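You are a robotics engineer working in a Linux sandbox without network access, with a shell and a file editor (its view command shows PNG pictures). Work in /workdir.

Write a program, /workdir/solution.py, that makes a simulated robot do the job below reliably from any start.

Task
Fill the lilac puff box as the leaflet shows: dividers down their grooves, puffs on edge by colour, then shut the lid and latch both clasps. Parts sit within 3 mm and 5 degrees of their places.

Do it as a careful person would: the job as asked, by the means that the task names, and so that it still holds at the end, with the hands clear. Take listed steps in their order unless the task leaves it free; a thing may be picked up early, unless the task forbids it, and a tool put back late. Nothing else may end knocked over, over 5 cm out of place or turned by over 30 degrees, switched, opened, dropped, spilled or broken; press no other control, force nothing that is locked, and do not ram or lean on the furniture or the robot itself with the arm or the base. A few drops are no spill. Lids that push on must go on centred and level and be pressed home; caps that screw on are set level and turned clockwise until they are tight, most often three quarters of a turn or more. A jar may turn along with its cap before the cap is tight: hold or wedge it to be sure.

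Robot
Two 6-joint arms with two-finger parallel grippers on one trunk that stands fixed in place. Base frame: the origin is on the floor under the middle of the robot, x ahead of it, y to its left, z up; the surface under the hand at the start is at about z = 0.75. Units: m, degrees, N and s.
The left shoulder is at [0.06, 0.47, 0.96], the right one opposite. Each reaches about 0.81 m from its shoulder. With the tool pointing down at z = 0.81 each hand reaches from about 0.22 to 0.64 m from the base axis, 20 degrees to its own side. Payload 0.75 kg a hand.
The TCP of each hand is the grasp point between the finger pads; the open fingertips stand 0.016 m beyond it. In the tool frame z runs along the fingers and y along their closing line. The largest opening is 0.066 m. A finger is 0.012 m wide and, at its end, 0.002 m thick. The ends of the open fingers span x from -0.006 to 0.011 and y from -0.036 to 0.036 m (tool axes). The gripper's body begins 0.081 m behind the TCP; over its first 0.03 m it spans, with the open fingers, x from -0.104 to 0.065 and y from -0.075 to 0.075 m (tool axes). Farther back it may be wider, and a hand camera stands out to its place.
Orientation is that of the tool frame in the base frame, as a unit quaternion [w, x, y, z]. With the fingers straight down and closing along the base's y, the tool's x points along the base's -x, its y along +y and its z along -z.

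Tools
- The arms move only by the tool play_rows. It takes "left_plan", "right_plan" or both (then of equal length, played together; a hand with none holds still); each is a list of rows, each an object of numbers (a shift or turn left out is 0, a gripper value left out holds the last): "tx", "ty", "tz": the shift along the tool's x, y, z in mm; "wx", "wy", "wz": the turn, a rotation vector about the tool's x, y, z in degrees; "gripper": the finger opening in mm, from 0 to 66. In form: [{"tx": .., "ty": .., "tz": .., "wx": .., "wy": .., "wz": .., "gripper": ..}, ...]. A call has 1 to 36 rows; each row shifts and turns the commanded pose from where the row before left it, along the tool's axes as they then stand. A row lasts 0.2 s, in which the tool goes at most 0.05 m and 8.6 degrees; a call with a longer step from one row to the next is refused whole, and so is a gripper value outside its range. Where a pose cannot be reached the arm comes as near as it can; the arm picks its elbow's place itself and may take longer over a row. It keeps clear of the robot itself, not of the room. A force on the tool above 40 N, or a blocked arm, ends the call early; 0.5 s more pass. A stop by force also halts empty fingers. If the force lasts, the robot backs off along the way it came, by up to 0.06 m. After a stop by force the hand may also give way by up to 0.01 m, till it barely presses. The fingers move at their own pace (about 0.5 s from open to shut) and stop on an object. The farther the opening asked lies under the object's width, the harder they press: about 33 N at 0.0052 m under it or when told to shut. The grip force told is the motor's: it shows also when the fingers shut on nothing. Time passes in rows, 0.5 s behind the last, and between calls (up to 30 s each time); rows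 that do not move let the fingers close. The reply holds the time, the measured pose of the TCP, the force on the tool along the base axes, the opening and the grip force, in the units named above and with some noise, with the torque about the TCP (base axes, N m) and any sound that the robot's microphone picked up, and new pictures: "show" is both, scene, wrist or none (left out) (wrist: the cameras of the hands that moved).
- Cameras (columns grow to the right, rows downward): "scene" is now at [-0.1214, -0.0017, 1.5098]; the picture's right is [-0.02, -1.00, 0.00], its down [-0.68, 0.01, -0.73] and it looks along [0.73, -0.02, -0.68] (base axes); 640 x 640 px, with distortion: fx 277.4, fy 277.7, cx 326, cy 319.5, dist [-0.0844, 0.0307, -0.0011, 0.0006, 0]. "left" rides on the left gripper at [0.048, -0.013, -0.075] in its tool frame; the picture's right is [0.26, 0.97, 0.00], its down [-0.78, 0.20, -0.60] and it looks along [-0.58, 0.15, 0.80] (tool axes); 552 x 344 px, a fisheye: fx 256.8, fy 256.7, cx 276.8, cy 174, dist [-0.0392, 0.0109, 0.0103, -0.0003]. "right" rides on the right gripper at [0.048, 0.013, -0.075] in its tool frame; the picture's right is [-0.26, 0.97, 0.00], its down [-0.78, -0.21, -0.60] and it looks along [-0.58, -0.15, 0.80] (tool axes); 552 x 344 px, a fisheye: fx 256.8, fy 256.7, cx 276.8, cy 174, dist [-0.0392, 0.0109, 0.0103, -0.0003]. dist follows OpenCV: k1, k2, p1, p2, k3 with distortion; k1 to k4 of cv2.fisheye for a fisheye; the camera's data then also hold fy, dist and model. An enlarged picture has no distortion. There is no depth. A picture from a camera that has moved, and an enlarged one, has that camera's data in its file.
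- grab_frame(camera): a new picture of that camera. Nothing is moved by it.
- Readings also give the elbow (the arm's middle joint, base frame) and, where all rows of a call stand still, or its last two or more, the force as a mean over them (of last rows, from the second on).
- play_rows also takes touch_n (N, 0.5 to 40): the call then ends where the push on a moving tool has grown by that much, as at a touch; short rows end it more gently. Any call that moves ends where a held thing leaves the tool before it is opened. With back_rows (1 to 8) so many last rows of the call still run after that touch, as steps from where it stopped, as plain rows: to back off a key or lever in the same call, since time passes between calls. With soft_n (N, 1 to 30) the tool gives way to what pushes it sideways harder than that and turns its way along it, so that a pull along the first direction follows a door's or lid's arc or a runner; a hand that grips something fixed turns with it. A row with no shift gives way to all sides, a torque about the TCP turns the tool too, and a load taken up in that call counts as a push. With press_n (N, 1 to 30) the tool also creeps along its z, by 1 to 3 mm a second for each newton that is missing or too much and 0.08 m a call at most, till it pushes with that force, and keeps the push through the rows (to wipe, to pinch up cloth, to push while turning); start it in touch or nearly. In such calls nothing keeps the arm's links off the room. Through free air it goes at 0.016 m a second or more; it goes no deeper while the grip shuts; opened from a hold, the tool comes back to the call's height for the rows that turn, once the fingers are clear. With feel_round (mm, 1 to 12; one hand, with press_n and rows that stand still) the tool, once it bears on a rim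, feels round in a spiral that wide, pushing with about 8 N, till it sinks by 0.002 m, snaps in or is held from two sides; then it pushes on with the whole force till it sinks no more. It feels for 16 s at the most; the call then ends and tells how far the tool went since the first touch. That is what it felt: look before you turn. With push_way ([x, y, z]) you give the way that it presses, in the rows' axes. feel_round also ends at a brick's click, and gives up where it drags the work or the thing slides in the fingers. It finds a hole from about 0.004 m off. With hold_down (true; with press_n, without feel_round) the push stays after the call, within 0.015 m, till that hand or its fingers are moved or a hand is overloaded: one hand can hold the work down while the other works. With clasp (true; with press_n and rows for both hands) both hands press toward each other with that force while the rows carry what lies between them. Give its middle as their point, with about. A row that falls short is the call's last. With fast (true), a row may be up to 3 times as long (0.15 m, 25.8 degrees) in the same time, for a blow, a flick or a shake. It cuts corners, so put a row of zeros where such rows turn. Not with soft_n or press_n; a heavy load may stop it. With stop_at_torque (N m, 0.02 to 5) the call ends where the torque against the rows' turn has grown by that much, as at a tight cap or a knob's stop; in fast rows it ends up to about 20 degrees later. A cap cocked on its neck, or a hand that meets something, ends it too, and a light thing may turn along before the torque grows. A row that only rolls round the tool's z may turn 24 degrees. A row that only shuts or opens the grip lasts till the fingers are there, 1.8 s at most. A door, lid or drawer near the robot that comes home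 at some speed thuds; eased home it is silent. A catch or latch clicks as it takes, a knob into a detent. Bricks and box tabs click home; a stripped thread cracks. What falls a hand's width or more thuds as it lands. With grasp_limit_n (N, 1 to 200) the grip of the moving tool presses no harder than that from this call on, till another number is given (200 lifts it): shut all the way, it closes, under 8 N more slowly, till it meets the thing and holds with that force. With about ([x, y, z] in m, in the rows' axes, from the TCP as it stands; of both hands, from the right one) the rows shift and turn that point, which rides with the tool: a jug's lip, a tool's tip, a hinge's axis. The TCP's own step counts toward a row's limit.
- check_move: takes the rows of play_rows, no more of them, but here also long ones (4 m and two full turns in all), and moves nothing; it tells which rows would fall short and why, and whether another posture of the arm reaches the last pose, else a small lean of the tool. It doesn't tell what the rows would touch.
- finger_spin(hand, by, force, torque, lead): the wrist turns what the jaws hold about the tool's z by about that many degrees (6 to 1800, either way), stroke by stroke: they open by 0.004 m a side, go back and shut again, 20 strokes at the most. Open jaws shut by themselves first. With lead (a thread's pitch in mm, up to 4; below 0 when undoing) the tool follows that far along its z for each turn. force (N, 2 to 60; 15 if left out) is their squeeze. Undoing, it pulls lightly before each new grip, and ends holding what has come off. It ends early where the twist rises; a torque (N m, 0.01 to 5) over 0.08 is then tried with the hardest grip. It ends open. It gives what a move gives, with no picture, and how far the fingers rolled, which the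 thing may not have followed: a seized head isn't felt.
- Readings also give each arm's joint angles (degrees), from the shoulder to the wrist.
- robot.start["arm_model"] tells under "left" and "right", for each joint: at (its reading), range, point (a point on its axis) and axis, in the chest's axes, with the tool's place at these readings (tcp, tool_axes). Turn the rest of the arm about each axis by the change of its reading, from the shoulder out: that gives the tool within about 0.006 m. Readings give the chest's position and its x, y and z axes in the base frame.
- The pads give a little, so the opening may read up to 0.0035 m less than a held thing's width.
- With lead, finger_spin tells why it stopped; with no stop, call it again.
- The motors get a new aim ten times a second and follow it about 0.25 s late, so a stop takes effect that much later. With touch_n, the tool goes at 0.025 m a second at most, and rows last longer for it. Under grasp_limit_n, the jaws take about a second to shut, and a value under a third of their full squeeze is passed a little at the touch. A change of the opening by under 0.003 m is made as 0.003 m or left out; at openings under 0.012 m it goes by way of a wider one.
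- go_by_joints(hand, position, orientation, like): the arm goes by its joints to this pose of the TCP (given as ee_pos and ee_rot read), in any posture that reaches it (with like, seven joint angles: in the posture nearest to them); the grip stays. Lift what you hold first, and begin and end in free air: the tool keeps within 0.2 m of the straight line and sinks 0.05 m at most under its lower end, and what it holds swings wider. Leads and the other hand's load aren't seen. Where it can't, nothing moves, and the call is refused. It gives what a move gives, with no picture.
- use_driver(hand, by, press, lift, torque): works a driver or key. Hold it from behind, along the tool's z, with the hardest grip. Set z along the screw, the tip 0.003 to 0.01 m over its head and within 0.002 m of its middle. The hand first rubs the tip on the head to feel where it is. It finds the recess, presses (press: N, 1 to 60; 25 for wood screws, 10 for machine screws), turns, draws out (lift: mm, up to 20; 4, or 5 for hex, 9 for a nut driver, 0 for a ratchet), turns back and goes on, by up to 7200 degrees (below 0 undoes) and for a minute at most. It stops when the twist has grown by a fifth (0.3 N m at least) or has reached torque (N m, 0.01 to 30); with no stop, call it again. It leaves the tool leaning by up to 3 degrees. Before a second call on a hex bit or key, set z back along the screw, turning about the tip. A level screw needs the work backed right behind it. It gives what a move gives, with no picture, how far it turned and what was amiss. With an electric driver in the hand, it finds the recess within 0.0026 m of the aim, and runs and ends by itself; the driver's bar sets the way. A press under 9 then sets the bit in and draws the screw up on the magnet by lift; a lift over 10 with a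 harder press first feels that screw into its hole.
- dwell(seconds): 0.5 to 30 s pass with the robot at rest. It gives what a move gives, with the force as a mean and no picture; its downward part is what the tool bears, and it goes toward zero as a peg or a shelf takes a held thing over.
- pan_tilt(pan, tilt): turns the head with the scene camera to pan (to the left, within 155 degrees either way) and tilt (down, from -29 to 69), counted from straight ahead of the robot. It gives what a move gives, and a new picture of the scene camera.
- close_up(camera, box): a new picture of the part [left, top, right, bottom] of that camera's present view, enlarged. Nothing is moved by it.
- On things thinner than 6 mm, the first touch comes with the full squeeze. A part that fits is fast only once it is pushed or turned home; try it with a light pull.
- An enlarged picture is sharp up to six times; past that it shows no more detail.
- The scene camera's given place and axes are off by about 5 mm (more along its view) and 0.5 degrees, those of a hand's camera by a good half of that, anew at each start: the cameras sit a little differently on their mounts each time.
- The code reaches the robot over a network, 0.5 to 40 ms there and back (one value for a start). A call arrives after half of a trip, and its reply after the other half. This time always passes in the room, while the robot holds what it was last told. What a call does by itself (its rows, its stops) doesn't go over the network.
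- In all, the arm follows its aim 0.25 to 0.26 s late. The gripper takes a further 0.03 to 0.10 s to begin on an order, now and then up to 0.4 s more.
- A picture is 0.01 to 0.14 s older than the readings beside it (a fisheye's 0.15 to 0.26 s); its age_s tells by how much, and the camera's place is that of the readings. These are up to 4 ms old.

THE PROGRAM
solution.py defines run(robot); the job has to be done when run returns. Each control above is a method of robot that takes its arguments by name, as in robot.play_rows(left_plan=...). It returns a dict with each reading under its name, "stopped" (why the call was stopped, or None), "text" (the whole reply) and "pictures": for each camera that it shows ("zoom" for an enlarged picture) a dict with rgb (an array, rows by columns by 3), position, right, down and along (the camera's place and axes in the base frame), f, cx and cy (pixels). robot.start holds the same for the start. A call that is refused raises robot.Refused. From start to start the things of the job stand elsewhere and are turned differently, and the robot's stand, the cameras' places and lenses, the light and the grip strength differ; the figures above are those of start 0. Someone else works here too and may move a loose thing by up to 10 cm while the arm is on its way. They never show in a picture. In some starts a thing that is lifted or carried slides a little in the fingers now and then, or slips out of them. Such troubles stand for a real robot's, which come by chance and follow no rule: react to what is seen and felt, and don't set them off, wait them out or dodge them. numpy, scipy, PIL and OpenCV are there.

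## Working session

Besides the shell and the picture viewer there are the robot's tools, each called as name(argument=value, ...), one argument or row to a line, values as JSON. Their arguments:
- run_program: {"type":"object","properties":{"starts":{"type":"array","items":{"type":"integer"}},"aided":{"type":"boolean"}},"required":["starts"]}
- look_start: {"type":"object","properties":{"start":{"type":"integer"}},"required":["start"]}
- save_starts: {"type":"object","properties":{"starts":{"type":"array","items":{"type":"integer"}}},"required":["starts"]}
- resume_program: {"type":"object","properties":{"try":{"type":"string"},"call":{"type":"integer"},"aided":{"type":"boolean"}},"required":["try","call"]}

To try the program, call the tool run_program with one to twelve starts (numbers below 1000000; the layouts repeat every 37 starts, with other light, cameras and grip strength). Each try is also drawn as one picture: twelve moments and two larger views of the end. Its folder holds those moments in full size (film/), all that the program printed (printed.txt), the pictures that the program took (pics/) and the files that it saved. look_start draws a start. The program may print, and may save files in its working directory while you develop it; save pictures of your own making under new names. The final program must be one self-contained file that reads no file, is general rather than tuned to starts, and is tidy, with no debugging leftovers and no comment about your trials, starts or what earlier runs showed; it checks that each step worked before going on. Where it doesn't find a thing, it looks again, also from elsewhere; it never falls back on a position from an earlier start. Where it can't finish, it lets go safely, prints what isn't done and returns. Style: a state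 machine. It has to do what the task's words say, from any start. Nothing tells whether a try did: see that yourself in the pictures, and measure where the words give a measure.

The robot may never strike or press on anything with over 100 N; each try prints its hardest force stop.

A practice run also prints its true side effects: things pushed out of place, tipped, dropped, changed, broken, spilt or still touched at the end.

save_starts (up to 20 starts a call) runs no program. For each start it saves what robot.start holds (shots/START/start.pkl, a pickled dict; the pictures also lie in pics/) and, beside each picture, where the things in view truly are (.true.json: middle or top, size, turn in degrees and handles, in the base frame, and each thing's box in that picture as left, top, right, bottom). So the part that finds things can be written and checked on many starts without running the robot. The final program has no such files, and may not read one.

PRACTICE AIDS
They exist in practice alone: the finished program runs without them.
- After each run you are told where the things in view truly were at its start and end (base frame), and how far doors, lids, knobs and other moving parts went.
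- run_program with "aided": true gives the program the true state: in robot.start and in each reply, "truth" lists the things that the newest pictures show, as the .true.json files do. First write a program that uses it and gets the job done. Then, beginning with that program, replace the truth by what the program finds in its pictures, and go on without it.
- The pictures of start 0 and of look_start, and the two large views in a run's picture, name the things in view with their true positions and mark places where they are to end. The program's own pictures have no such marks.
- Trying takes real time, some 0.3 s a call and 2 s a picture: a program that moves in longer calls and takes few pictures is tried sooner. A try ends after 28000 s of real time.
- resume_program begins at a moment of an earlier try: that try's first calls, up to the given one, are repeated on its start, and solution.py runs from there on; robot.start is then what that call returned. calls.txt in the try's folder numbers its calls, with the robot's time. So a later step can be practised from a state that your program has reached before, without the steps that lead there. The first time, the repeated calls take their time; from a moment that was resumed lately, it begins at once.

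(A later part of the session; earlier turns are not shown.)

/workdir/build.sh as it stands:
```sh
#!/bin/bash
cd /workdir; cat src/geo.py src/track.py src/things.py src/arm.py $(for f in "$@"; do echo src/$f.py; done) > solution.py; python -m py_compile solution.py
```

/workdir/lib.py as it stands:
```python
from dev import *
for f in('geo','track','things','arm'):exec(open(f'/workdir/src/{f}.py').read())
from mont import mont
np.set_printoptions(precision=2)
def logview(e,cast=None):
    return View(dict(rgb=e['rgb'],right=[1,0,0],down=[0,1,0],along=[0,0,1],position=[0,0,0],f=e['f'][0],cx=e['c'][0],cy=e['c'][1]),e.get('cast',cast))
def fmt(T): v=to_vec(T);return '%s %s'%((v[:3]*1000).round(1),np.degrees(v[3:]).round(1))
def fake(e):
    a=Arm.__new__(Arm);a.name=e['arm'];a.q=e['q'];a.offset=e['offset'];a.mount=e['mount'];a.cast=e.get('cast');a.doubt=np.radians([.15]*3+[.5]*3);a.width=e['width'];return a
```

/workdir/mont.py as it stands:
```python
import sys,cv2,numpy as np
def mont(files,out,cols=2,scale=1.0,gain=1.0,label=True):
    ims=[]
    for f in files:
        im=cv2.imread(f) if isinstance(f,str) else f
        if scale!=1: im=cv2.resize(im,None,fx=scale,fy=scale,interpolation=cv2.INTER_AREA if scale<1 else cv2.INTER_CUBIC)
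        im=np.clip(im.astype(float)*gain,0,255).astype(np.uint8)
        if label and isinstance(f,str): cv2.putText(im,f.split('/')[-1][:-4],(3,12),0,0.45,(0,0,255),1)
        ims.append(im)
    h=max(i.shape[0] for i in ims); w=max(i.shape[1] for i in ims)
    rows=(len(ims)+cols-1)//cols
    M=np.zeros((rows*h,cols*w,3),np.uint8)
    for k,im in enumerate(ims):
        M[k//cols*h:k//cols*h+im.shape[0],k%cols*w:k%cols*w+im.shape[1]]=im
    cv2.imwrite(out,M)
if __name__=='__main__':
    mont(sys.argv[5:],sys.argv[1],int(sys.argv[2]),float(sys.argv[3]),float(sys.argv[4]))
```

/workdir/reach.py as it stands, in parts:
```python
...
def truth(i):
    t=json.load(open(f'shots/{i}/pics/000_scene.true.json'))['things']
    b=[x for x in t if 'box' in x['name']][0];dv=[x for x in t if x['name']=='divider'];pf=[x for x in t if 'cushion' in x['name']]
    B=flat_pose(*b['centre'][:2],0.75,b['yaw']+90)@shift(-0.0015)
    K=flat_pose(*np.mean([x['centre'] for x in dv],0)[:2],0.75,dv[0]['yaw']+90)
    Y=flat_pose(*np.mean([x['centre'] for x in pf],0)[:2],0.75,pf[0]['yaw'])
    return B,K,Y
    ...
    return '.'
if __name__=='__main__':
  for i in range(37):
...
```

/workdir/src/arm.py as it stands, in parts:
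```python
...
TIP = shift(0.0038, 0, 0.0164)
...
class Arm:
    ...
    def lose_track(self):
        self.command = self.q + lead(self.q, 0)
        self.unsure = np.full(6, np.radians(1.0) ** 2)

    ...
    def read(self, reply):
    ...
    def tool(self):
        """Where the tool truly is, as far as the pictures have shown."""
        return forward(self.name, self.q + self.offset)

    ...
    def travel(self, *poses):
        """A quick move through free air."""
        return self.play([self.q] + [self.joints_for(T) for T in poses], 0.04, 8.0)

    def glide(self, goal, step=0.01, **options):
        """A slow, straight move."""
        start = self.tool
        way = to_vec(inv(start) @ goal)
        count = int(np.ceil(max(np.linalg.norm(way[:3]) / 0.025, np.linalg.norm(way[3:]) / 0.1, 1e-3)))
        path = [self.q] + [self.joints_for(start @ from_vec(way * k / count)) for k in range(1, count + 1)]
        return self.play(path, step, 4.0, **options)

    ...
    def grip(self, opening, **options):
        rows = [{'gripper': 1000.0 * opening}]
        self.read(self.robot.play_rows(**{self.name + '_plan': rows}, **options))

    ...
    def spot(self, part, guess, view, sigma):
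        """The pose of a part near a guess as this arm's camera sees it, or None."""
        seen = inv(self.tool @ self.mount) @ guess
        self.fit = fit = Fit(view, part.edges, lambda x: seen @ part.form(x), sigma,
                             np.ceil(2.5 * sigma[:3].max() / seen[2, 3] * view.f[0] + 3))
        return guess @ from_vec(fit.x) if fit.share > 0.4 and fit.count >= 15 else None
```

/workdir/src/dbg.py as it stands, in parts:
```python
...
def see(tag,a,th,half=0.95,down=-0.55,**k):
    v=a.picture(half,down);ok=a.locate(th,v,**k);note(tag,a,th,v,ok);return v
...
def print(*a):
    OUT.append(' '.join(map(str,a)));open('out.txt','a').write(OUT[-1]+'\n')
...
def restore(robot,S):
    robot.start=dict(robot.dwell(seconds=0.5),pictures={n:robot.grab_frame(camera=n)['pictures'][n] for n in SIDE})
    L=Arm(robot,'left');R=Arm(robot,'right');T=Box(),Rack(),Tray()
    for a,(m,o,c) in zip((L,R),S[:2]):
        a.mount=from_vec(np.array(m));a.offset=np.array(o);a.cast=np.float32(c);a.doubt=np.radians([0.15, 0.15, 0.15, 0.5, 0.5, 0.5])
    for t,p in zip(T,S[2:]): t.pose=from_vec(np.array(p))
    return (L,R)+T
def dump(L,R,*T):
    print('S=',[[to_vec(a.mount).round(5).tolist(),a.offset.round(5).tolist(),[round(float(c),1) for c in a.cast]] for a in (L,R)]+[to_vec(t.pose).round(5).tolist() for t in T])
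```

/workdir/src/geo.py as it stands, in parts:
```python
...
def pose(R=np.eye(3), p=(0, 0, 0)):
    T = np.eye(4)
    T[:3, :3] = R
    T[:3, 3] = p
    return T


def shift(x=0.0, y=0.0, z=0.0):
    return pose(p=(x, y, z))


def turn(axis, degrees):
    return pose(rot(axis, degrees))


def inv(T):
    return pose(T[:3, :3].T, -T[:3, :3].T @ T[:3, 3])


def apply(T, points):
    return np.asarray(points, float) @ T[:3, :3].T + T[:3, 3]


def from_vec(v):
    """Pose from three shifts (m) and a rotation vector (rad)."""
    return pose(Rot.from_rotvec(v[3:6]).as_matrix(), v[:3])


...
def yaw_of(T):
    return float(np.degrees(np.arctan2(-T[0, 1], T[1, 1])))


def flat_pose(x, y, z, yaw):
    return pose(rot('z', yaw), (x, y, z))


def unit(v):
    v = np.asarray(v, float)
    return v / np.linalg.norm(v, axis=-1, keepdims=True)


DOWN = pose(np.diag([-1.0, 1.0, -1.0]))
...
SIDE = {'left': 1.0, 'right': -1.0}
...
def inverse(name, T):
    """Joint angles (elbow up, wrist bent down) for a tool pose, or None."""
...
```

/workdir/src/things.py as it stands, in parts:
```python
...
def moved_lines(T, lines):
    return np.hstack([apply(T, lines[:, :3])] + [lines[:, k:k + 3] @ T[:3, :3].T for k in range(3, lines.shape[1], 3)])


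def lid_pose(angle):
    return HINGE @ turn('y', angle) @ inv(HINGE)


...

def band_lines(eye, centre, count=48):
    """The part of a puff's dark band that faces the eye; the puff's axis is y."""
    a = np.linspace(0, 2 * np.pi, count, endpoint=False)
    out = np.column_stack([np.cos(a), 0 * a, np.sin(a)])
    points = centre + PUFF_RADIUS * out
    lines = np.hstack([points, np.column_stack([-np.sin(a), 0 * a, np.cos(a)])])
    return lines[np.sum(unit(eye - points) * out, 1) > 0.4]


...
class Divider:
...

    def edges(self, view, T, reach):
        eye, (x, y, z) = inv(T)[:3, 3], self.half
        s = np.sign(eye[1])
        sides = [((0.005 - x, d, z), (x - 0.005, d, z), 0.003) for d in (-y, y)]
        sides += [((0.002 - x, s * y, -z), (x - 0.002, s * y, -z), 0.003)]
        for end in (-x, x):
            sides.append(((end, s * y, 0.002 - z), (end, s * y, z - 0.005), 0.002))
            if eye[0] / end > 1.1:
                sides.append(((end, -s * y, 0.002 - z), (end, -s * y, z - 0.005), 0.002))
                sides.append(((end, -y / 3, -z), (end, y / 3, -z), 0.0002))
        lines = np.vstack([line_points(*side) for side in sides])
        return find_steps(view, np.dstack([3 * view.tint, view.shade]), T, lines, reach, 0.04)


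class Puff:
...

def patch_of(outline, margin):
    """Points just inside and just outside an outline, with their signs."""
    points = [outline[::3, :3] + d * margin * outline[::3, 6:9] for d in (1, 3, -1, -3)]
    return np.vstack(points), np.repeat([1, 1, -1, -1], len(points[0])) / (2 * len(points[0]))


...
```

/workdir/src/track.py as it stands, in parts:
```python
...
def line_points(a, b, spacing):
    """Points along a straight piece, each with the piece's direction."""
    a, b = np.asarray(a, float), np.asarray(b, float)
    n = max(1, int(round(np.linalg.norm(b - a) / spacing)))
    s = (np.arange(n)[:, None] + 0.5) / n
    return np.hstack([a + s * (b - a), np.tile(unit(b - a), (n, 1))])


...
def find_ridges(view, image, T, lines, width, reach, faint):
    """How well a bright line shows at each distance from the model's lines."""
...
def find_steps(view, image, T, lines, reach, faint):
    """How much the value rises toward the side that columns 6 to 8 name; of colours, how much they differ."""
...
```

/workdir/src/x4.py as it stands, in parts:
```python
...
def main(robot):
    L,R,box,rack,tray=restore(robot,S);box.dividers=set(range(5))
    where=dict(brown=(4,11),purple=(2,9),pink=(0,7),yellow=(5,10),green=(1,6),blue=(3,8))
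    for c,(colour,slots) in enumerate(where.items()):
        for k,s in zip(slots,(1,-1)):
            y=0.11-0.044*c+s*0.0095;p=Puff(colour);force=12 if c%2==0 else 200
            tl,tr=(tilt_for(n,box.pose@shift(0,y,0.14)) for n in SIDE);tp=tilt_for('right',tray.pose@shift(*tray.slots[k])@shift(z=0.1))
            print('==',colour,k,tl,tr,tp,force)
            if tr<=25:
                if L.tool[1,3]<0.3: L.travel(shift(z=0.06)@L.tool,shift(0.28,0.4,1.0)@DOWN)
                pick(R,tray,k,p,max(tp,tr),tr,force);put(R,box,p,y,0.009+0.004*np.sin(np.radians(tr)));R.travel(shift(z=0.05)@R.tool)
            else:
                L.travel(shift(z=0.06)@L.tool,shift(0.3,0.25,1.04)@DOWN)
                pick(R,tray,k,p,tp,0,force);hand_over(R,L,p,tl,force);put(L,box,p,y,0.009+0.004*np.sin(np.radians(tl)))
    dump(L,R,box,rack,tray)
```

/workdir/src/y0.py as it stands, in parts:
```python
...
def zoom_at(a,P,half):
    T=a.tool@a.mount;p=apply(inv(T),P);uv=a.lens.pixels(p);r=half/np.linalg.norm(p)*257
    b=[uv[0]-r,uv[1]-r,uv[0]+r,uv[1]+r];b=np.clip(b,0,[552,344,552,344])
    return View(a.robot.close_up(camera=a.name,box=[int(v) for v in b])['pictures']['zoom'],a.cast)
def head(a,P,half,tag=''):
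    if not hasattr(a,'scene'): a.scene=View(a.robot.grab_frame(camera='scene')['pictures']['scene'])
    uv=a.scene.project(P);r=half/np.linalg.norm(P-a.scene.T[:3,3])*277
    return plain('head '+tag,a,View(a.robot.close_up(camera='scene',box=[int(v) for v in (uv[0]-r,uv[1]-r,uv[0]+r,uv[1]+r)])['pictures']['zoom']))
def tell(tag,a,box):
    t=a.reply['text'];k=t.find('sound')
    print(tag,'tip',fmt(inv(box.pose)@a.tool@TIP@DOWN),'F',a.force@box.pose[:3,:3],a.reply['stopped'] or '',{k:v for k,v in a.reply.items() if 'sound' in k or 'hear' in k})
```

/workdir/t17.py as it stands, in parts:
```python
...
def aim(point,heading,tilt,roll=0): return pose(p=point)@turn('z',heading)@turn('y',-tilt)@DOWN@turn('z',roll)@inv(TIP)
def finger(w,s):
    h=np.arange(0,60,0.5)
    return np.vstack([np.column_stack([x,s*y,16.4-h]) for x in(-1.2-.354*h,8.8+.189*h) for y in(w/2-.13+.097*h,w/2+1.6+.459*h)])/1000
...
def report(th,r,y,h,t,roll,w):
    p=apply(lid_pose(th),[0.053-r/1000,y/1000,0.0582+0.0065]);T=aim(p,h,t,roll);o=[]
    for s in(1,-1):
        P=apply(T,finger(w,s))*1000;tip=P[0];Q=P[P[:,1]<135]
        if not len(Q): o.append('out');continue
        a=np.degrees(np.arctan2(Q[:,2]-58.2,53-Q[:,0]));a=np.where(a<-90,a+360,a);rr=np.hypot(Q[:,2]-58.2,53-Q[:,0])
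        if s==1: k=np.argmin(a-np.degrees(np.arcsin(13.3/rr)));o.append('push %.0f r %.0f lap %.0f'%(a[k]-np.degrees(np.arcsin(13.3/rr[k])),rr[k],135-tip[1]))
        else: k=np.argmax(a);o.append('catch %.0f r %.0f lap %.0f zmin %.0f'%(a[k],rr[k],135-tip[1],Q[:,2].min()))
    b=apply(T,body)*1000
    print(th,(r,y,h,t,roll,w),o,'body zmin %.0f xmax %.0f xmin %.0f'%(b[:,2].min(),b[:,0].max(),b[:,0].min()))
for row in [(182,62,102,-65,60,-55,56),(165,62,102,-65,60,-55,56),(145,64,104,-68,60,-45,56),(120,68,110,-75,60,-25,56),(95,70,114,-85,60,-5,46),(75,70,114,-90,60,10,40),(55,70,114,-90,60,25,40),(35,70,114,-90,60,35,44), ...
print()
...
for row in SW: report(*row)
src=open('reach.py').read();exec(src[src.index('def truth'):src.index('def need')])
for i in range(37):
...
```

```bash
cd /workdir && cat > t18.py <<'EOF'
exec(open('t17.py').read().split('for row in [')[0])
def rep(th,r,n,s,lap,h,t,roll,w):
    tip=apply(lid_pose(th),[0.053-r/1000,0.135-lap/1000,0.0582+n/1000]);T=aim(tip,h,t,roll)@shift(y=-s*w/2000);o=[]
    for s in(1,-1):
        P=apply(T,finger(w,s))*1000;tip=P[0];Q=P[P[:,1]<135]
        rr=np.hypot(Q[:,2]-58.2,53-Q[:,0]);Z=Q[:,2].min() if len(Q) else 0;Q=Q[rr<104];rr=rr[rr<104]
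        if not len(Q): o.append('out %.0f'%(135-tip[1]));continue
        a=np.degrees(np.arctan2(Q[:,2]-58.2,53-Q[:,0]));a=np.where(a<-90,a+360,a)
        if s==1: k=np.argmin(a-np.degrees(np.arcsin(13.3/rr)));o.append('push %.0f r %.0f lap %.0f'%(a[k]-np.degrees(np.arcsin(13.3/rr[k])),rr[k],135-tip[1]))
        else: k=np.argmax(a);o.append('catch %.0f r %.0f lap %.0f zmin %.0f'%(a[k],rr[k],135-tip[1],Z))
    return T,o
SW=[(180,80,34,1,15,-50,62),(160,80,28,1,15,-50,62),(135,80,26,1,15,-40,62),(110,80,24,1,15,-25,56),(85,75,22,1,15,-15,52),(60,85,-2,-1,36,-10,60),(50,85,-4,-1,12,-15,66),(28,85,-6,-1,12,-15,66),(10,85,-8,-1,10,-15,66)]
if __name__=='__main__':
  for h in(-62,-82):
    for th,r,n,s,lap,roll,w in SW: print(h,th,rep(th,r,n,s,lap,h,58,roll,w)[1])
  src=open('reach.py').read();exec(src[src.index('def truth'):src.index('def need')])
  real=np.array([[x,y,z] for x,y in((.025,.075),(.025,-.075),(-.03,.075),(-.03,-.075),(.07,-.013)) for z in(-.081,-.111)])
  for i in range(37):
    B=truth(i)[0]@shift(0.004);o=[];h=min(-62,-55-yaw_of(B));c=9
    for th,r,n,s,lap,roll,w in SW:
        T=B@rep(th,r,n,s,lap,h,58,roll,w)[0];q=inverse('left',T);P=apply(T,real);c=min(c,np.maximum(P[:,0]-.14,P[:,2]-.89).min())
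        o.append('x' if q is None else '%.0f'%np.degrees(q[5]))
    if i in(0,8,11,13,18,22,26,29,32,7,10,25): print(i,'%.0f'%h,' '.join(o),'%.3f'%c,q is not None and np.degrees(q))
EOF
python t18.py
```

```text
-62 180 ['push 184 r 85 lap 15', 'catch 176 r 53 lap 56 zmin 62']
-62 160 ['push 161 r 89 lap 15', 'catch 146 r 79 lap 56 zmin 97']
-62 135 ['push 136 r 75 lap 15', 'catch 122 r 89 lap 56 zmin 127']
-62 110 ['push 110 r 79 lap 16', 'catch 99 r 92 lap 51 zmin 141']
-62 85 ['push 85 r 78 lap 17', 'catch 76 r 95 lap 46 zmin 142']
-62 60 ['push 80 r 60 lap 5', 'catch 62 r 104 lap 38 zmin 127']
-62 50 ['out -24', 'catch 54 r 104 lap 14 zmin 117']
-62 28 ['out -24', 'catch 35 r 101 lap 14 zmin 89']
-62 10 ['out -26', 'catch 19 r 104 lap 12 zmin 61']
-82 180 ['push 183 r 90 lap 16', 'catch 175 r 40 lap 47 zmin 62']
-82 160 ['push 162 r 95 lap 16', 'catch 140 r 69 lap 47 zmin 97']
-82 135 ['push 138 r 100 lap 17', 'catch 115 r 83 lap 44 zmin 127']
-82 110 ['push 115 r 82 lap 17', 'catch 92 r 91 lap 37 zmin 141']
-82 85 ['push 89 r 78 lap 17', 'catch 72 r 104 lap 31 zmin 142']
-82 60 ['push 88 r 68 lap 25', 'catch 64 r 104 lap 38 zmin 127']
-82 50 ['out -3', 'catch 56 r 103 lap 14 zmin 117']
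-82 28 ['out -3', 'catch 36 r 97 lap 14 zmin 89']
-82 10 ['out -5', 'catch 19 r 100 lap 12 zmin 61']
0 -62 86 78 83 98 113 125 125 136 144 0.143 [ -22.37   25.27  133.87 -122.21   44.76  144.19]
7 -62 58 51 58 76 93 105 108 118 126 0.191 [ -31.72   34.56  111.1  -108.88   38.74  126.01]
8 -67 108 100 104 118 134 145 145 154 160 0.079 [ -34.38   20.69  147.93 -156.08   47.46  159.58]
10 -62 51 45 54 72 89 101 103 113 120 0.245 [ -23.33   37.06  105.44 -100.82   40.41  120.16]
11 -74 114 107 110 123 139 150 149 158 162 0.048 [ -39.08   19.43  153.29 -162.59   51.02  162.44]
13 -65 123 118 124 139 157 166 162 x x -0.016 False
18 -81 123 117 121 136 154 164 161 x x -0.006 False
22 -65 111 103 106 118 132 144 143 155 162 0.061 [ -22.56   18.88  156.62 -145.9    54.24  162.03]
25 -62 73 65 72 88 104 115 116 126 134 0.234 [  -4.6    29.7   122.59 -108.51   44.34  133.67]
26 -69 115 108 114 132 152 162 159 x x 0.050 False
29 -82 111 103 106 117 130 141 142 154 161 0.068 [ -23.64   19.17  154.69 -146.36   52.82  161.  ]
32 -62 109 100 103 115 127 138 138 152 163 0.053 [   1.96   18.61  159.25 -117.84   56.98  162.76]
```

```bash
cd /workdir && python - <<'EOF'
s=open('src/things.py').read()
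s=s.replace('''def band_lines(eye''','''def hull_lines(eye, corners, spacing):
    """The outline of a convex body that lies lower than the eye, with inward directions."""
    seen = (corners - eye)[:, :2] / np.maximum(eye[2] - corners[:, 2:], 1e-3)
    hull = corners[cv2.convexHull(seen.astype(np.float32), returnPoints=False)[:, 0]]
    lines = np.vstack([line_points(a, b, spacing) for a, b in zip(hull, np.roll(hull, -1, 0))])
    return np.hstack([lines, unit(corners.mean(0) - lines[:, :3])])


def corners_of(xs, ys, zs):
    return np.array([(x, y, z) for x in xs for y in ys for z in zs], float)


def band_lines(eye''')
s=s.replace('''    def edges(self, view, T, reach):
        eye = inv(T)[:3, 3]
        outside =''','''    def edges(self, view, T, reach):
        return (self.open_edges if self.lid else self.shut_edges)(view, T, reach)

    def shut_edges(self, view, T, reach):
        corners = np.vstack([corners_of((-x, x), (-y, y), (z,)) for x, y, z in (
            (0.0506, 0.131, 0), (0.048, 0.1338, 0), (0.0502, 0.1325, 0.0715), (0.0475, 0.1353, 0.0715))])
        beads = np.vstack([line_points((-0.0487, -0.125, z), (-0.0487, 0.125, z), 0.008) for z in (0.0565, 0.0694)])
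        plain = np.where(np.isnan(view.plastic), np.float32('nan'), view.shade)
        return np.vstack([find_steps(view, view.plastic, T, hull_lines(inv(T)[:3, 3], corners, 0.005), reach, 0.02),
                          find_ridges(view, plain, T, beads, 0.003, reach, 0.02)])

    def open_edges(self, view, T, reach):
        eye = inv(T)[:3, 3]
        outside =''')
s=s.replace('''def patch_of(outline''','''class Clasp:
    """A yellow flap that hangs from its hinge, which is its y axis."""
    name = 'clasp'
    corners = corners_of((-0.0037, 0), (-0.0162, 0.0162), (-0.0203, 0.004))

    @staticmethod
    def hinge(y):
        return shift(-0.055, y, 0.0643)

    def form(self, x):
        return from_vec(x)

    def edges(self, view, T, reach):
        axes = pose(inv(T)[:3, :3] @ view.T[:3, :3].T)
        outline = hull_lines(apply(inv(axes), inv(T)[:3, 3]), apply(inv(axes), self.corners), 0.002)
        return find_steps(view, np.clip(-view.lilac, -0.2, 0.6), T, moved_lines(axes, outline), reach, 0.1)


def patch_of(outline''')
open('src/things.py','w').write(s)
s=open('src/things.py').read()
s=s.replace('''    """The outline of a convex body that lies lower than the eye, with inward directions."""
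    seen = (corners - eye)[:, :2] / np.maximum(eye[2] - corners[:, 2:], 1e-3)
''','''    """The outline of a convex body as the eye sees it, with inward directions."""
    rays = unit(corners - eye)
    axes = np.linalg.svd(rays.mean(0)[None])[2]
    seen = rays @ axes[1:].T / np.maximum(rays @ unit(rays.mean(0)), 0.05)[:, None]
''').replace('''        axes = pose(inv(T)[:3, :3] @ view.T[:3, :3].T)
        outline = hull_lines(apply(inv(axes), inv(T)[:3, 3]), apply(inv(axes), self.corners), 0.002)
        return find_steps(view, np.clip(-view.lilac, -0.2, 0.6), T, moved_lines(axes, outline), reach, 0.1)
''','''        outline = hull_lines(inv(T)[:3, 3], self.corners, 0.002)
        return find_steps(view, np.clip(-view.lilac, -0.2, 0.6), T, outline, reach, 0.1)
''')
open('src/things.py','w').write(s)
EOF
cat > src/x7.py <<'EOF'

def angle(a,box,y,v):
    o=[]
    for g in(0,25,50,75):
        T=a.spot(Clasp(),box.pose@Clasp.hinge(y)@turn('y',g),v,np.r_[.001,.001,.0007,.005,.2,.005]);f=a.fit
        o.append('%.0f(%.2f)'%(g+np.degrees(f.x[4]),f.share))
    print('   clasp',*o)
def latch(A,O,box,y,force):
    n=A.name
    F=lambda:box.pose@shift(0,y,0)
    def G(x,z,w,al=21): return F()@shift(x/1000,0,z/1000)@turn('y',-al)@shift(-w/2000)@turn('z',-90*SIDE[n])@turn('y',-10)@DOWN@inv(TIP)
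    look=lambda t:plain(t,O,zoom_at(O,apply(F(),[-0.04,0,0.058]),0.05),box.pose)
    A.grip(0.066)
    A.travel(G(-8,140,66));angle(A,box,y,see('high',A,box))
    A.travel(G(-8,100,66));angle(A,box,y,see('over',A,box))
    A.glide(G(-6,85,66));tell('85',A,box);look('85')
    A.glide(G(-3,75,66));tell('75',A,box);look('75');angle(A,box,y,see('75',A,box))
    way=A.tool[:3,:3].T@[0,0,-1]
    A.read(A.robot.play_rows(**{n+'_plan':[{'tx':0.}]*10},press_n=force,push_way=list(way)));tell('press',A,box);look('press')
    print(A.reply['text'][-500:])
    for w in(62,58,54,50):
        A.grip(w/1000);tell(w,A,box);print(A.width,A.reply[n+'_gripper_force']);look(str(w))
        if 'click' in str(A.reply.get('heard')):break
    angle(A,box,y,see('shut',A,box))
    A.grip(0.066);A.lose_track();tell('open',A,box)
    A.glide(shift(z=0.03)@A.tool);A.travel(G(-8,140,66));angle(A,box,y,see('high',A,box))
    A.travel(aim(apply(F(),[-0.03,0,0.12]),yaw_of(box.pose),35));angle(A,box,y,see('front',A,box))
def main(robot):
    L,R,box,rack,tray=restore(robot,S);box.dividers=set();box.lid=0
    box.pose=flat_pose(0.3836,0.033,0.75,-6.0)
    B=lambda x,y,z:apply(box.pose,np.array([x,y,z])/1000)
    yaw=yaw_of(box.pose)
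    see('box',L,box)
    R.travel(shift(z=0.08)@R.tool,aim(B(-20,-75,130),yaw+20,35));see('box',R,box)
    R.travel(aim(B(-130,-120,130),yaw+60,55),aim(B(-130,-110,90),yaw+65,55))
    latch(L,R,box,0.075,15)
    head(L,B(0,0,50),0.2)
    dump(L,R,box,rack,tray)
EOF
./build.sh dbg s18 y0 x7
```

```text
(no output)
```

resume_program(
  try="018_start0",
  call=561,
)

```text
start 0: the program ran to its end; ended at 819 s after 36 calls; force stops 0; side effects: none; picture: runs/020_start0/film.png
truly, at the start (base frame, m): lilac puff box middle [0.388, 0.049, 0.779], turned -95.0 degrees; divider middle [0.305, 0.407, 0.785], turned -95.0 degrees; divider middle [0.302, 0.369, 0.785], turned -95.0 degrees; divider middle [0.299, 0.331, 0.785], turned -95.0 degrees; divider middle [0.295, 0.293, 0.785], turned -95.0 degrees; divider middle [0.292, 0.255, 0.785], turned -95.0 degrees; brown cushion puff middle [0.38, -0.189, 0.785], turned 18.0 degrees; brown cushion puff middle [0.504, -0.313, 0.785], turned 18.0 degrees; purple cushion puff middle [0.336, -0.312, 0.785], turned 18.0 degrees; purple cushion puff middle [0.473, -0.214, 0.785], turned 18.0 degrees; pink cushion puff middle [0.428, -0.338, 0.785], turned 18.0 degrees; pink cushion puff middle [0.304, -0.213, 0.785], turned 18.0 degrees; yellow cushion puff middle [0.396, -0.238, 0.785], turned 18.0 degrees; yellow cushion puff middle [0.488, -0.264, 0.785], turned 18.0 degrees; green cushion puff middle [0.32, -0.263, 0.785], turned 18.0 degrees; green cushion puff middle [0.412, -0.288, 0.785], turned 18.0 degrees
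truly, at the end (base frame, m): lilac puff box middle [0.384, 0.029, 0.779], turned -96.0 degrees; divider middle [0.396, 0.115, 0.781], turned -96.0 degrees; divider middle [0.391, 0.072, 0.781], turned -96.0 degrees; divider middle [0.387, 0.028, 0.781], turned -96.0 degrees; divider middle [0.382, -0.015, 0.781], turned -96.0 degrees; divider middle [0.378, -0.058, 0.781], turned -96.0 degrees; brown cushion puff middle [0.393, 0.149, 0.781], turned -5.0 degrees; brown cushion puff middle [0.392, 0.13, 0.781], turned -7.0 degrees; purple cushion puff middle [0.39, 0.102, 0.781], turned -6.0 degrees; purple cushion puff middle [0.401, 0.083, 0.781], turned -6.0 degrees; pink cushion puff middle [0.388, 0.038, 0.78], turned -6.0 degrees; pink cushion puff middle [0.409, 0.056, 0.781], turned -8.0 degrees; yellow cushion puff middle [0.397, 0.017, 0.781], turned -8.0 degrees; yellow cushion puff middle [0.487, -0.26, 0.785], turned -48.0 degrees; green cushion puff middle [0.387, -0.029, 0.78], turned -7.0 degrees; green cushion puff middle [0.39, -0.045, 0.78], turned -7.0 degrees
```

```bash
cd /workdir && cat runs/020_start0/out.txt | cut -c1-170 | grep -v '^right\|^chest\|^head\|^S='; python mont.py v/a.png 5 0.55 1.0 runs/020_start0/d*.png
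```

```text
0 box ok s 0.91 n 77 b 1.31 moved [-0. -0.  0.] [0. 0. 0.] tip [ 23.7  85.  204.6] [ -0.5 -15.3   2.8]
1 box ok s 0.91 n 139 b 0.39 moved [0. 0. 0.] [0. 0. 0.] tip [-22.8 -77.  131.4] [  6.2 -34.6  19. ]
2 high ok s 0.78 n 108 b 0.38 moved [ 0.  0. -0.] [0. 0. 0.] tip [-36.5  75.3 135. ] [  8.1 -25.  -90.1]
   clasp 17(0.36) 34(0.36) 76(0.83) 77(0.80)
3 over ok s 0.78 n 111 b 0.24 moved [-0. -0. -0.] [ 0.  0. -0.] tip [-41.7  75.   87.9] [  9.  -24.6 -90.3]
   clasp 15(0.31) 30(0.34) 76(0.83) 76(0.81)
85 tip [-36.   74.6  74.7] [  8.9 -24.4 -90.7] F [-4.77  3.85  1.87]  {}
4 85
75 tip [-32.3  75.7  63.4] [  9.1 -24.3 -90.5] F [-1.17  1.08  3.38]  {}
5 75
6 75 ok s 0.74 n 96 b 0.22 moved [0. 0. 0.] [ 0. -0.  0.] tip [-32.8  75.5  62.9] [  9.1 -24.1 -90.5]
   clasp 1(0.34) 27(0.50) 53(0.47) 72(0.48)
press tip [-29.6  73.6  62.2] [  9.3 -25.2 -90.3] F [-4.9   4.17 15.59]  {}
7 press
ight_force: [-1.3, -2.0, 2.8]
left joints allow a turn about the tool's z of: [150.0, -200.0]
stops so far: 1, the hardest at 44 N
62 tip [-29.4  73.4  61.8] [  9.  -25.2 -90.3] F [-5.34  4.1  15.04]  {}
0.0635 5.5
8 62
58 tip [-28.6  73.   62. ] [  9.  -25.5 -90.3] F [-5.98  4.27 14.58]  {}
0.063 10.0
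9 58
54 tip [-28.4  72.6  62.1] [  9.  -25.5 -90.4] F [-3.91  2.99 13.76]  {}
0.0628 10.1
10 54
50 tip [-28.2  72.1  62.1] [  8.9 -25.6 -90.4] F [-4.26  4.06 13.04]  {}
0.0628 10.0
11 50
12 shut ok s 0.63 n 81 b 4.20 moved [ 0. -0. -0.] [0. 0. 0.] tip [-33.   73.   61.9] [  9.  -25.5 -90. ]
   clasp 14(0.38) 24(0.45) 41(0.41) 67(0.43)
open tip [-32.1  73.3  62. ] [  9.  -25.5 -89.8] F [-4.02  4.28 12.87]  {}
13 high ok s 0.78 n 113 b 0.51 moved [-0. -0.  0.] [-0. -0. -0.] tip [-37.3  79.2 129.1] [  8.  -24.3 -90.3]
   clasp 12(0.32) 29(0.63) 47(0.36) 74(0.42)
14 front ok s 0.96 n 124 b 0.48 moved [-0.  0.  0.] [ 0.  0. -0.] tip [-29.9  73.2 119.9] [  0.4 -35.8  -0.1]
   clasp 15(0.80) 29(0.73) 15(0.80) 65(0.51)
15 head 
```

View /workdir/v/a.png

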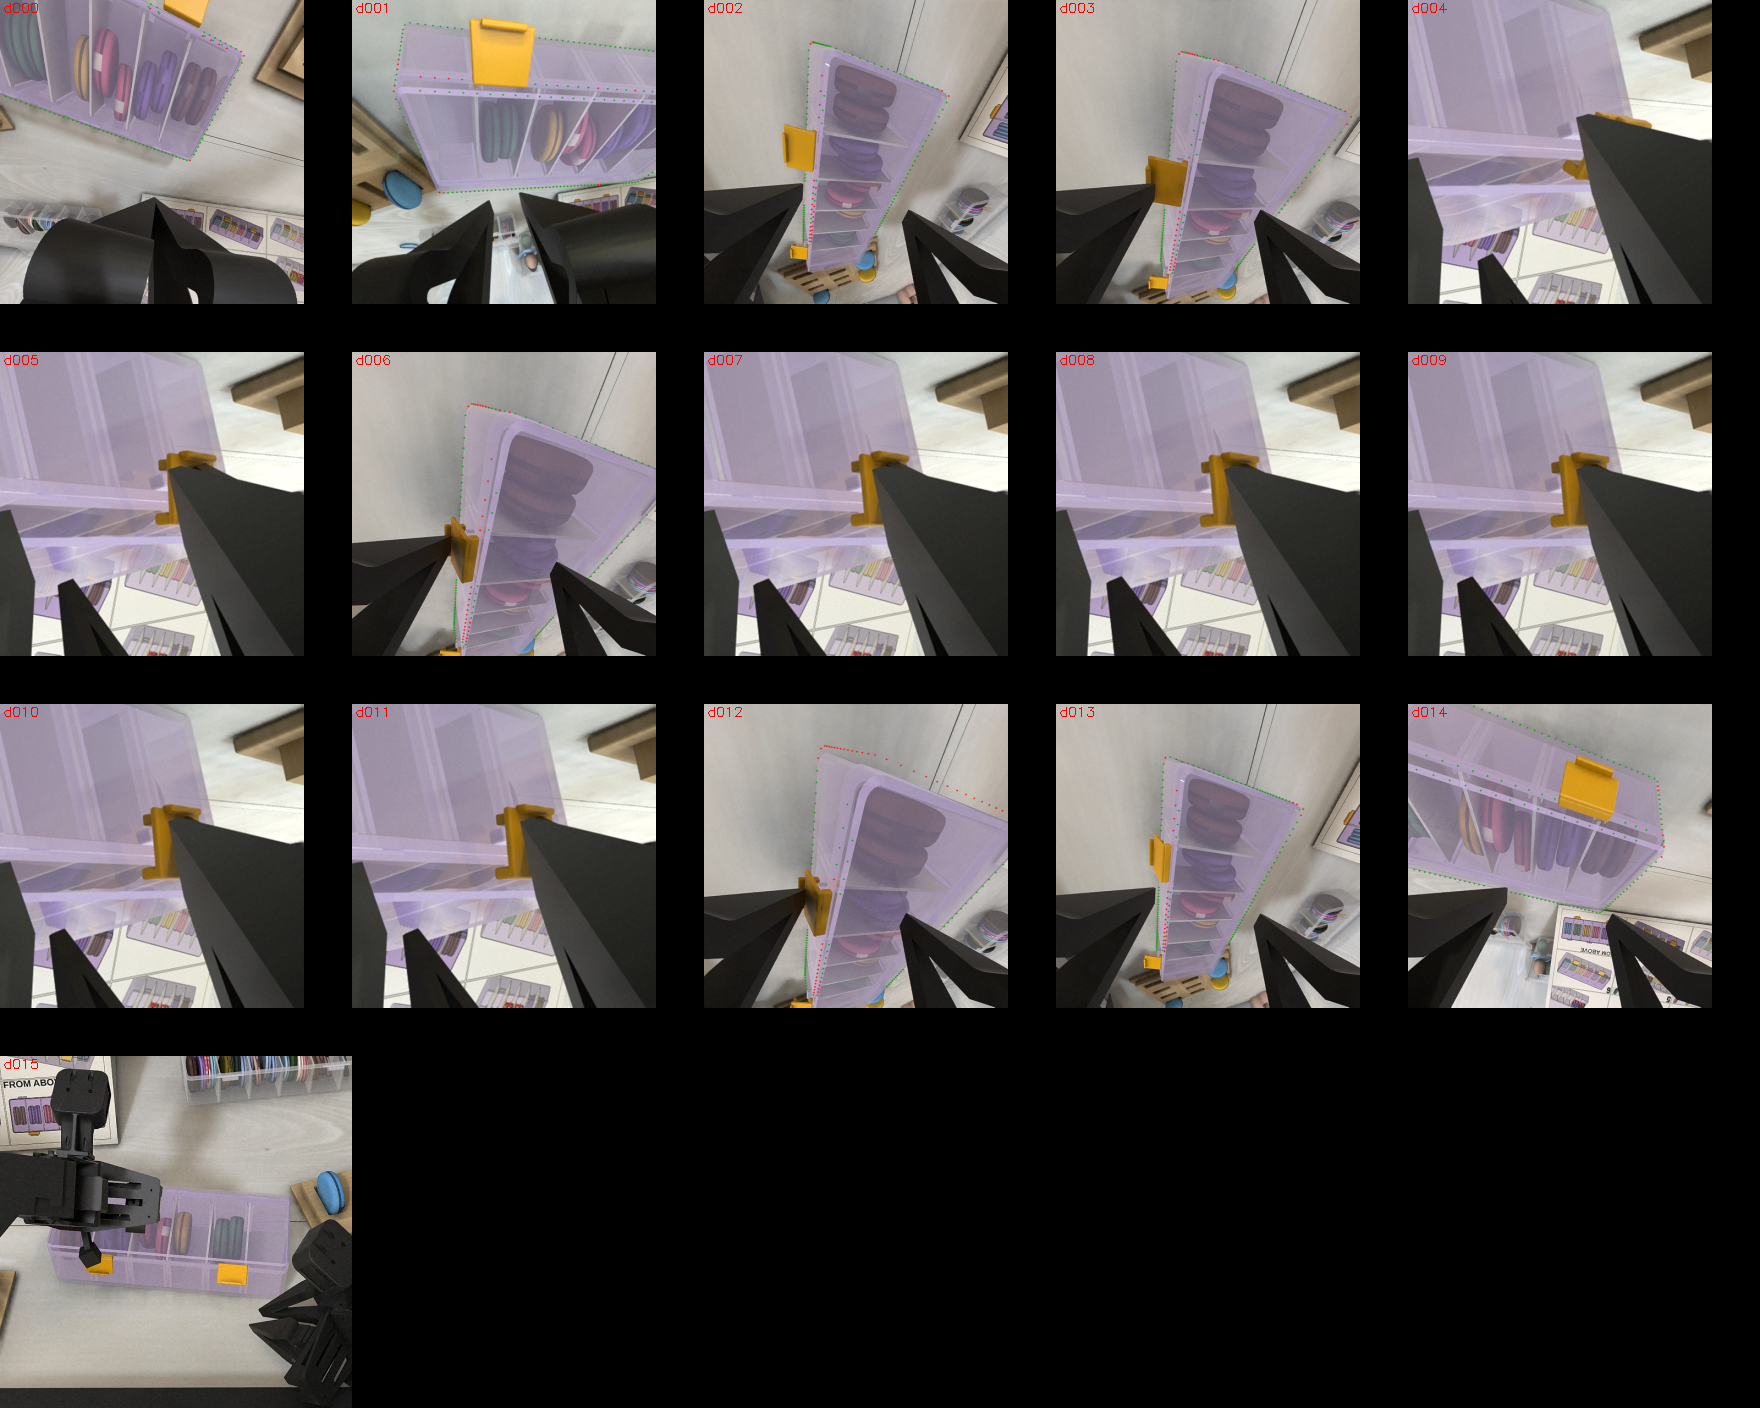

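```bash
cd /workdir && python - <<'EOF'
s=open('src/x7.py').read()
s=s.replace("A.grip(0.066)\n    A.travel(G(-8,140","A.grip(0.066,grasp_limit_n=200)\n    A.travel(G(-8,140").replace("G(-3,75,66)","G(-7,75,66)").replace("for w in(62,58,54,50):","for w in(62,59,56,53,50,45):")
s=s.replace("    print(A.reply['text'][-500:])\n","")
s=s.replace("    head(L,","""    L.travel(shift(z=0.06)@L.tool,shift(0.28,0.4,1.0)@DOWN)
    R.travel(shift(z=0.08)@R.tool)
    L.travel(aim(B(-130,140,130),yaw-60,55),aim(B(-130,110,90),yaw-65,55))
    latch(R,L,box,-0.075,15)
    head(L,""")
open('src/x7.py','w').write(s)
EOF
./build.sh dbg s18 y0 x7
```

```text
(no output)
```

resume_program(
  try="018_start0",
  call=561,
)

```text
start 0: the program ran to its end; ended at 852 s after 68 calls; force stops 0; side effects: none; picture: runs/021_start0/film.png
truly, at the start (base frame, m): lilac puff box middle [0.388, 0.049, 0.779], turned -95.0 degrees; divider middle [0.305, 0.407, 0.785], turned -95.0 degrees; divider middle [0.302, 0.369, 0.785], turned -95.0 degrees; divider middle [0.299, 0.331, 0.785], turned -95.0 degrees; divider middle [0.295, 0.293, 0.785], turned -95.0 degrees; divider middle [0.292, 0.255, 0.785], turned -95.0 degrees; brown cushion puff middle [0.38, -0.189, 0.785], turned 18.0 degrees; brown cushion puff middle [0.504, -0.313, 0.785], turned 18.0 degrees; purple cushion puff middle [0.336, -0.312, 0.785], turned 18.0 degrees; purple cushion puff middle [0.473, -0.214, 0.785], turned 18.0 degrees; pink cushion puff middle [0.428, -0.338, 0.785], turned 18.0 degrees; pink cushion puff middle [0.304, -0.213, 0.785], turned 18.0 degrees; yellow cushion puff middle [0.396, -0.238, 0.785], turned 18.0 degrees; yellow cushion puff middle [0.488, -0.264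, 0.785], turned 18.0 degrees; green cushion puff middle [0.32, -0.263, 0.785], turned 18.0 degrees; green cushion puff middle [0.412, -0.288, 0.785], turned 18.0 degrees
truly, at the end (base frame, m): lilac puff box middle [0.388, 0.035, 0.779], turned -96.0 degrees; divider middle [0.399, 0.121, 0.781], turned -96.0 degrees; divider middle [0.394, 0.078, 0.781], turned -96.0 degrees; divider middle [0.39, 0.034, 0.781], turned -96.0 degrees; divider middle [0.386, -0.009, 0.781], turned -96.0 degrees; divider middle [0.382, -0.052, 0.781], turned -96.0 degrees; brown cushion puff middle [0.394, 0.155, 0.781], turned -5.0 degrees; brown cushion puff middle [0.393, 0.136, 0.781], turned -7.0 degrees; purple cushion puff middle [0.391, 0.108, 0.781], turned -6.0 degrees; purple cushion puff middle [0.402, 0.089, 0.781], turned -6.0 degrees; pink cushion puff middle [0.392, 0.044, 0.78], turned -6.0 degrees; pink cushion puff middle [0.412, 0.061, 0.782], turned -8.0 degrees; yellow cushion puff middle [0.398, 0.022, 0.781], turned -7.0 degrees; yellow cushion puff middle [0.487, -0.26, 0.785], turned -48.0 degrees; green cushion puff middle [0.388, -0.023, 0.781], turned -7.0 degrees; green cushion puff middle [0.391, -0.039, 0.781], turned -7.0 degrees
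```

```bash
cd /workdir && cat runs/021_start0/out.txt | cut -c1-170 | grep -v '^right\|^chest\|^head\|^S=' | grep -v '^[0-9]* [0-9a-z]*$'; cd runs/021_start0; ls d*.png | wc -l
```

```text
0 box ok s 0.91 n 77 b 1.31 moved [-0. -0.  0.] [0. 0. 0.] tip [ 23.7  85.  204.6] [ -0.5 -15.3   2.8]
1 box ok s 0.91 n 139 b 0.39 moved [0. 0. 0.] [0. 0. 0.] tip [-22.8 -77.  131.4] [  6.2 -34.6  19. ]
2 high ok s 0.76 n 104 b 0.38 moved [0. 0. 0.] [ 0. -0.  0.] tip [-36.1  76.  134.4] [  8.1 -25.1 -89.7]
   clasp 18(0.36) 35(0.36) 76(0.81) 77(0.80)
3 over ok s 0.74 n 104 b 0.25 moved [-0.  0. -0.] [ 0.  0. -0.] tip [-40.2  75.5  89.1] [  8.7 -24.4 -90.6]
   clasp 12(0.32) 31(0.33) 73(0.66) 78(0.79)
85 tip [-37.   74.2  74. ] [  9.1 -24.1 -90.8] F [-4.35  4.21  2.16]  {}
75 tip [-35.5  74.5  65. ] [  8.6 -24.8 -90.5] F [ 1.03 -1.    4.05]  {}
6 75 ok s 0.77 n 101 b 0.21 moved [0. 0. 0.] [0. 0. 0.] tip [-35.6  74.6  64.3] [  8.7 -24.8 -90.5]
   clasp -1(0.32) 33(0.45) 33(0.46) 73(0.47)
press tip [-32.5  74.5  61.9] [  9.  -25.7 -90.2] F [-2.96  3.44 14.96]  {}
62 tip [-31.7  74.6  61.5] [  9.1 -25.6 -90.2] F [-4.05  5.48 14.25]  {}
0.0637 3.6
59 tip [-31.5  74.4  61.6] [  9.1 -25.6 -90.2] F [-4.72  5.25 13.84]  {}
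0.063 13.2
56 tip [-31.2  73.4  62.7] [  9.3 -26.  -90.1] F [-3.66  4.1  14.39]  {'heard': 'click'}
0.0575 4.2
11 shut ok s 0.76 n 99 b 0.21 moved [-0.  0. -0.] [0. 0. 0.] tip [-33.1  74.5  62.6] [  9.4 -26.  -89.9]
   clasp 16(0.47) 17(0.47) 52(0.47) 86(0.57)
open tip [-33.7  74.5  60.9] [  9.1 -25.7 -90.1] F [-3.31  3.24 13.23]  {}
12 high ok s 0.80 n 117 b 0.35 moved [-0. -0.  0.] [ 0. -0. -0.] tip [-39.9  74.7 127.7] [  8.7 -23.6 -90. ]
   clasp 18(0.61) 18(0.59) 50(0.37) 77(0.41)
13 front ok s 0.97 n 128 b 0.48 moved [ 0.  0. -0.] [-0.  0.  0.] tip [-34.1  75.2 117.8] [  0.1 -35.6  -0.4]
   clasp 5(0.75) 17(0.71) 26(0.49) 60(0.45)
14 high ok s 0.75 n 137 b 0.37 moved [-0. -0. -0.] [0. 0. 0.] tip [-37.1 -76.4 129.1] [ -8.3 -23.7  90.6]
   clasp 21(0.36) 38(0.34) 74(0.69) 80(0.69)
15 over ok s 0.79 n 139 b 0.28 moved [0. 0. 0.] [-0. -0.  0.] tip [-39.1 -74.2  87.7] [ -8.8 -24.6  90.4]
   clasp 14(0.32) 36(0.33) 72(0.65) 77(0.74)
85 tip [-36.4 -74.7  73.6] [ -8.5 -24.4  90.1] F [-0.95  0.01  2.74]  {}
75 tip [-35.7 -74.9  65.9] [ -8.9 -24.7  90.6] F [1.36 0.5  4.2 ]  {}
18 75 ok s 0.77 n 110 b 0.24 moved [-0. -0. -0.] [-0.  0.  0.] tip [-36.  -74.9  65.2] [ -8.8 -24.7  90.5]
   clasp 17(0.29) 35(0.45) 35(0.45) 64(0.40)
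press tip [-32.8 -72.7  62.5] [ -8.8 -25.8  90.4] F [-1.39 -4.53 15.74]  {}
62 tip [-33.1 -72.3  62.4] [ -8.7 -25.9  90.3] F [-1.17 -4.1  14.1 ]  {}
0.063 2.9
59 tip [-33.3 -72.1  62.2] [ -8.7 -25.9  90.4] F [-0.99 -3.55 14.06]  {}
0.0619 9.2
56 tip [-33.7 -71.4  62.7] [ -8.7 -26.   90.6] F [-1.48 -3.67 14.66]  {}
0.06 13.9
53 tip [-34.3 -70.3  63.9] [ -8.7 -26.3  90.7] F [-0.69 -1.79 14.15]  {}
0.0531 10.7
50 tip [-34.4 -70.3  64. ] [ -8.7 -26.2  90.8] F [-2.16 -5.93 12.99]  {}
0.0531 10.1
45 tip [-35.3 -69.4  64.8] [ -8.3 -26.2  90.5] F [-2.41 -5.98 13.55]  {}
0.0478 8.3
26 shut ok s 0.77 n 110 b 0.22 moved [ 0.  0. -0.] [-0.  0. -0.] tip [-39.4 -73.   64.9] [ -8.6 -26.1  90.1]
   clasp 14(0.44) 25(0.54) 51(0.47) 67(0.48)
open tip [-40.5 -72.6  65.3] [ -8.2 -26.1  89.9] F [-0.79 -0.23  0.97]  {}
27 high ok s 0.77 n 137 b 0.40 moved [-0.  0.  0.] [-0. -0.  0.] tip [-36.2 -73.7 142.8] [ -7.6 -25.3  89.9]
   clasp 10(0.31) 29(0.61) 47(0.39) 78(0.36)
28 front ok s 0.98 n 120 b 0.53 moved [-0. -0. -0.] [-0.  0.  0.] tip [-34.4 -74.  124.6] [  0.8 -36.    0.4]
   clasp 14(0.76) 29(0.73) 14(0.76) 29(0.73)
29 head 

30
```

```bash
cd /workdir/runs/021_start0; python ../../mont.py ../../v/a.png 5 0.6 1.0 d007.png d009.png d010.png d012.png d013.png d019.png d021.png d022.png d023.png d025.png d026.png d027.png d028.png d029.png
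```

```text
(no output)
```

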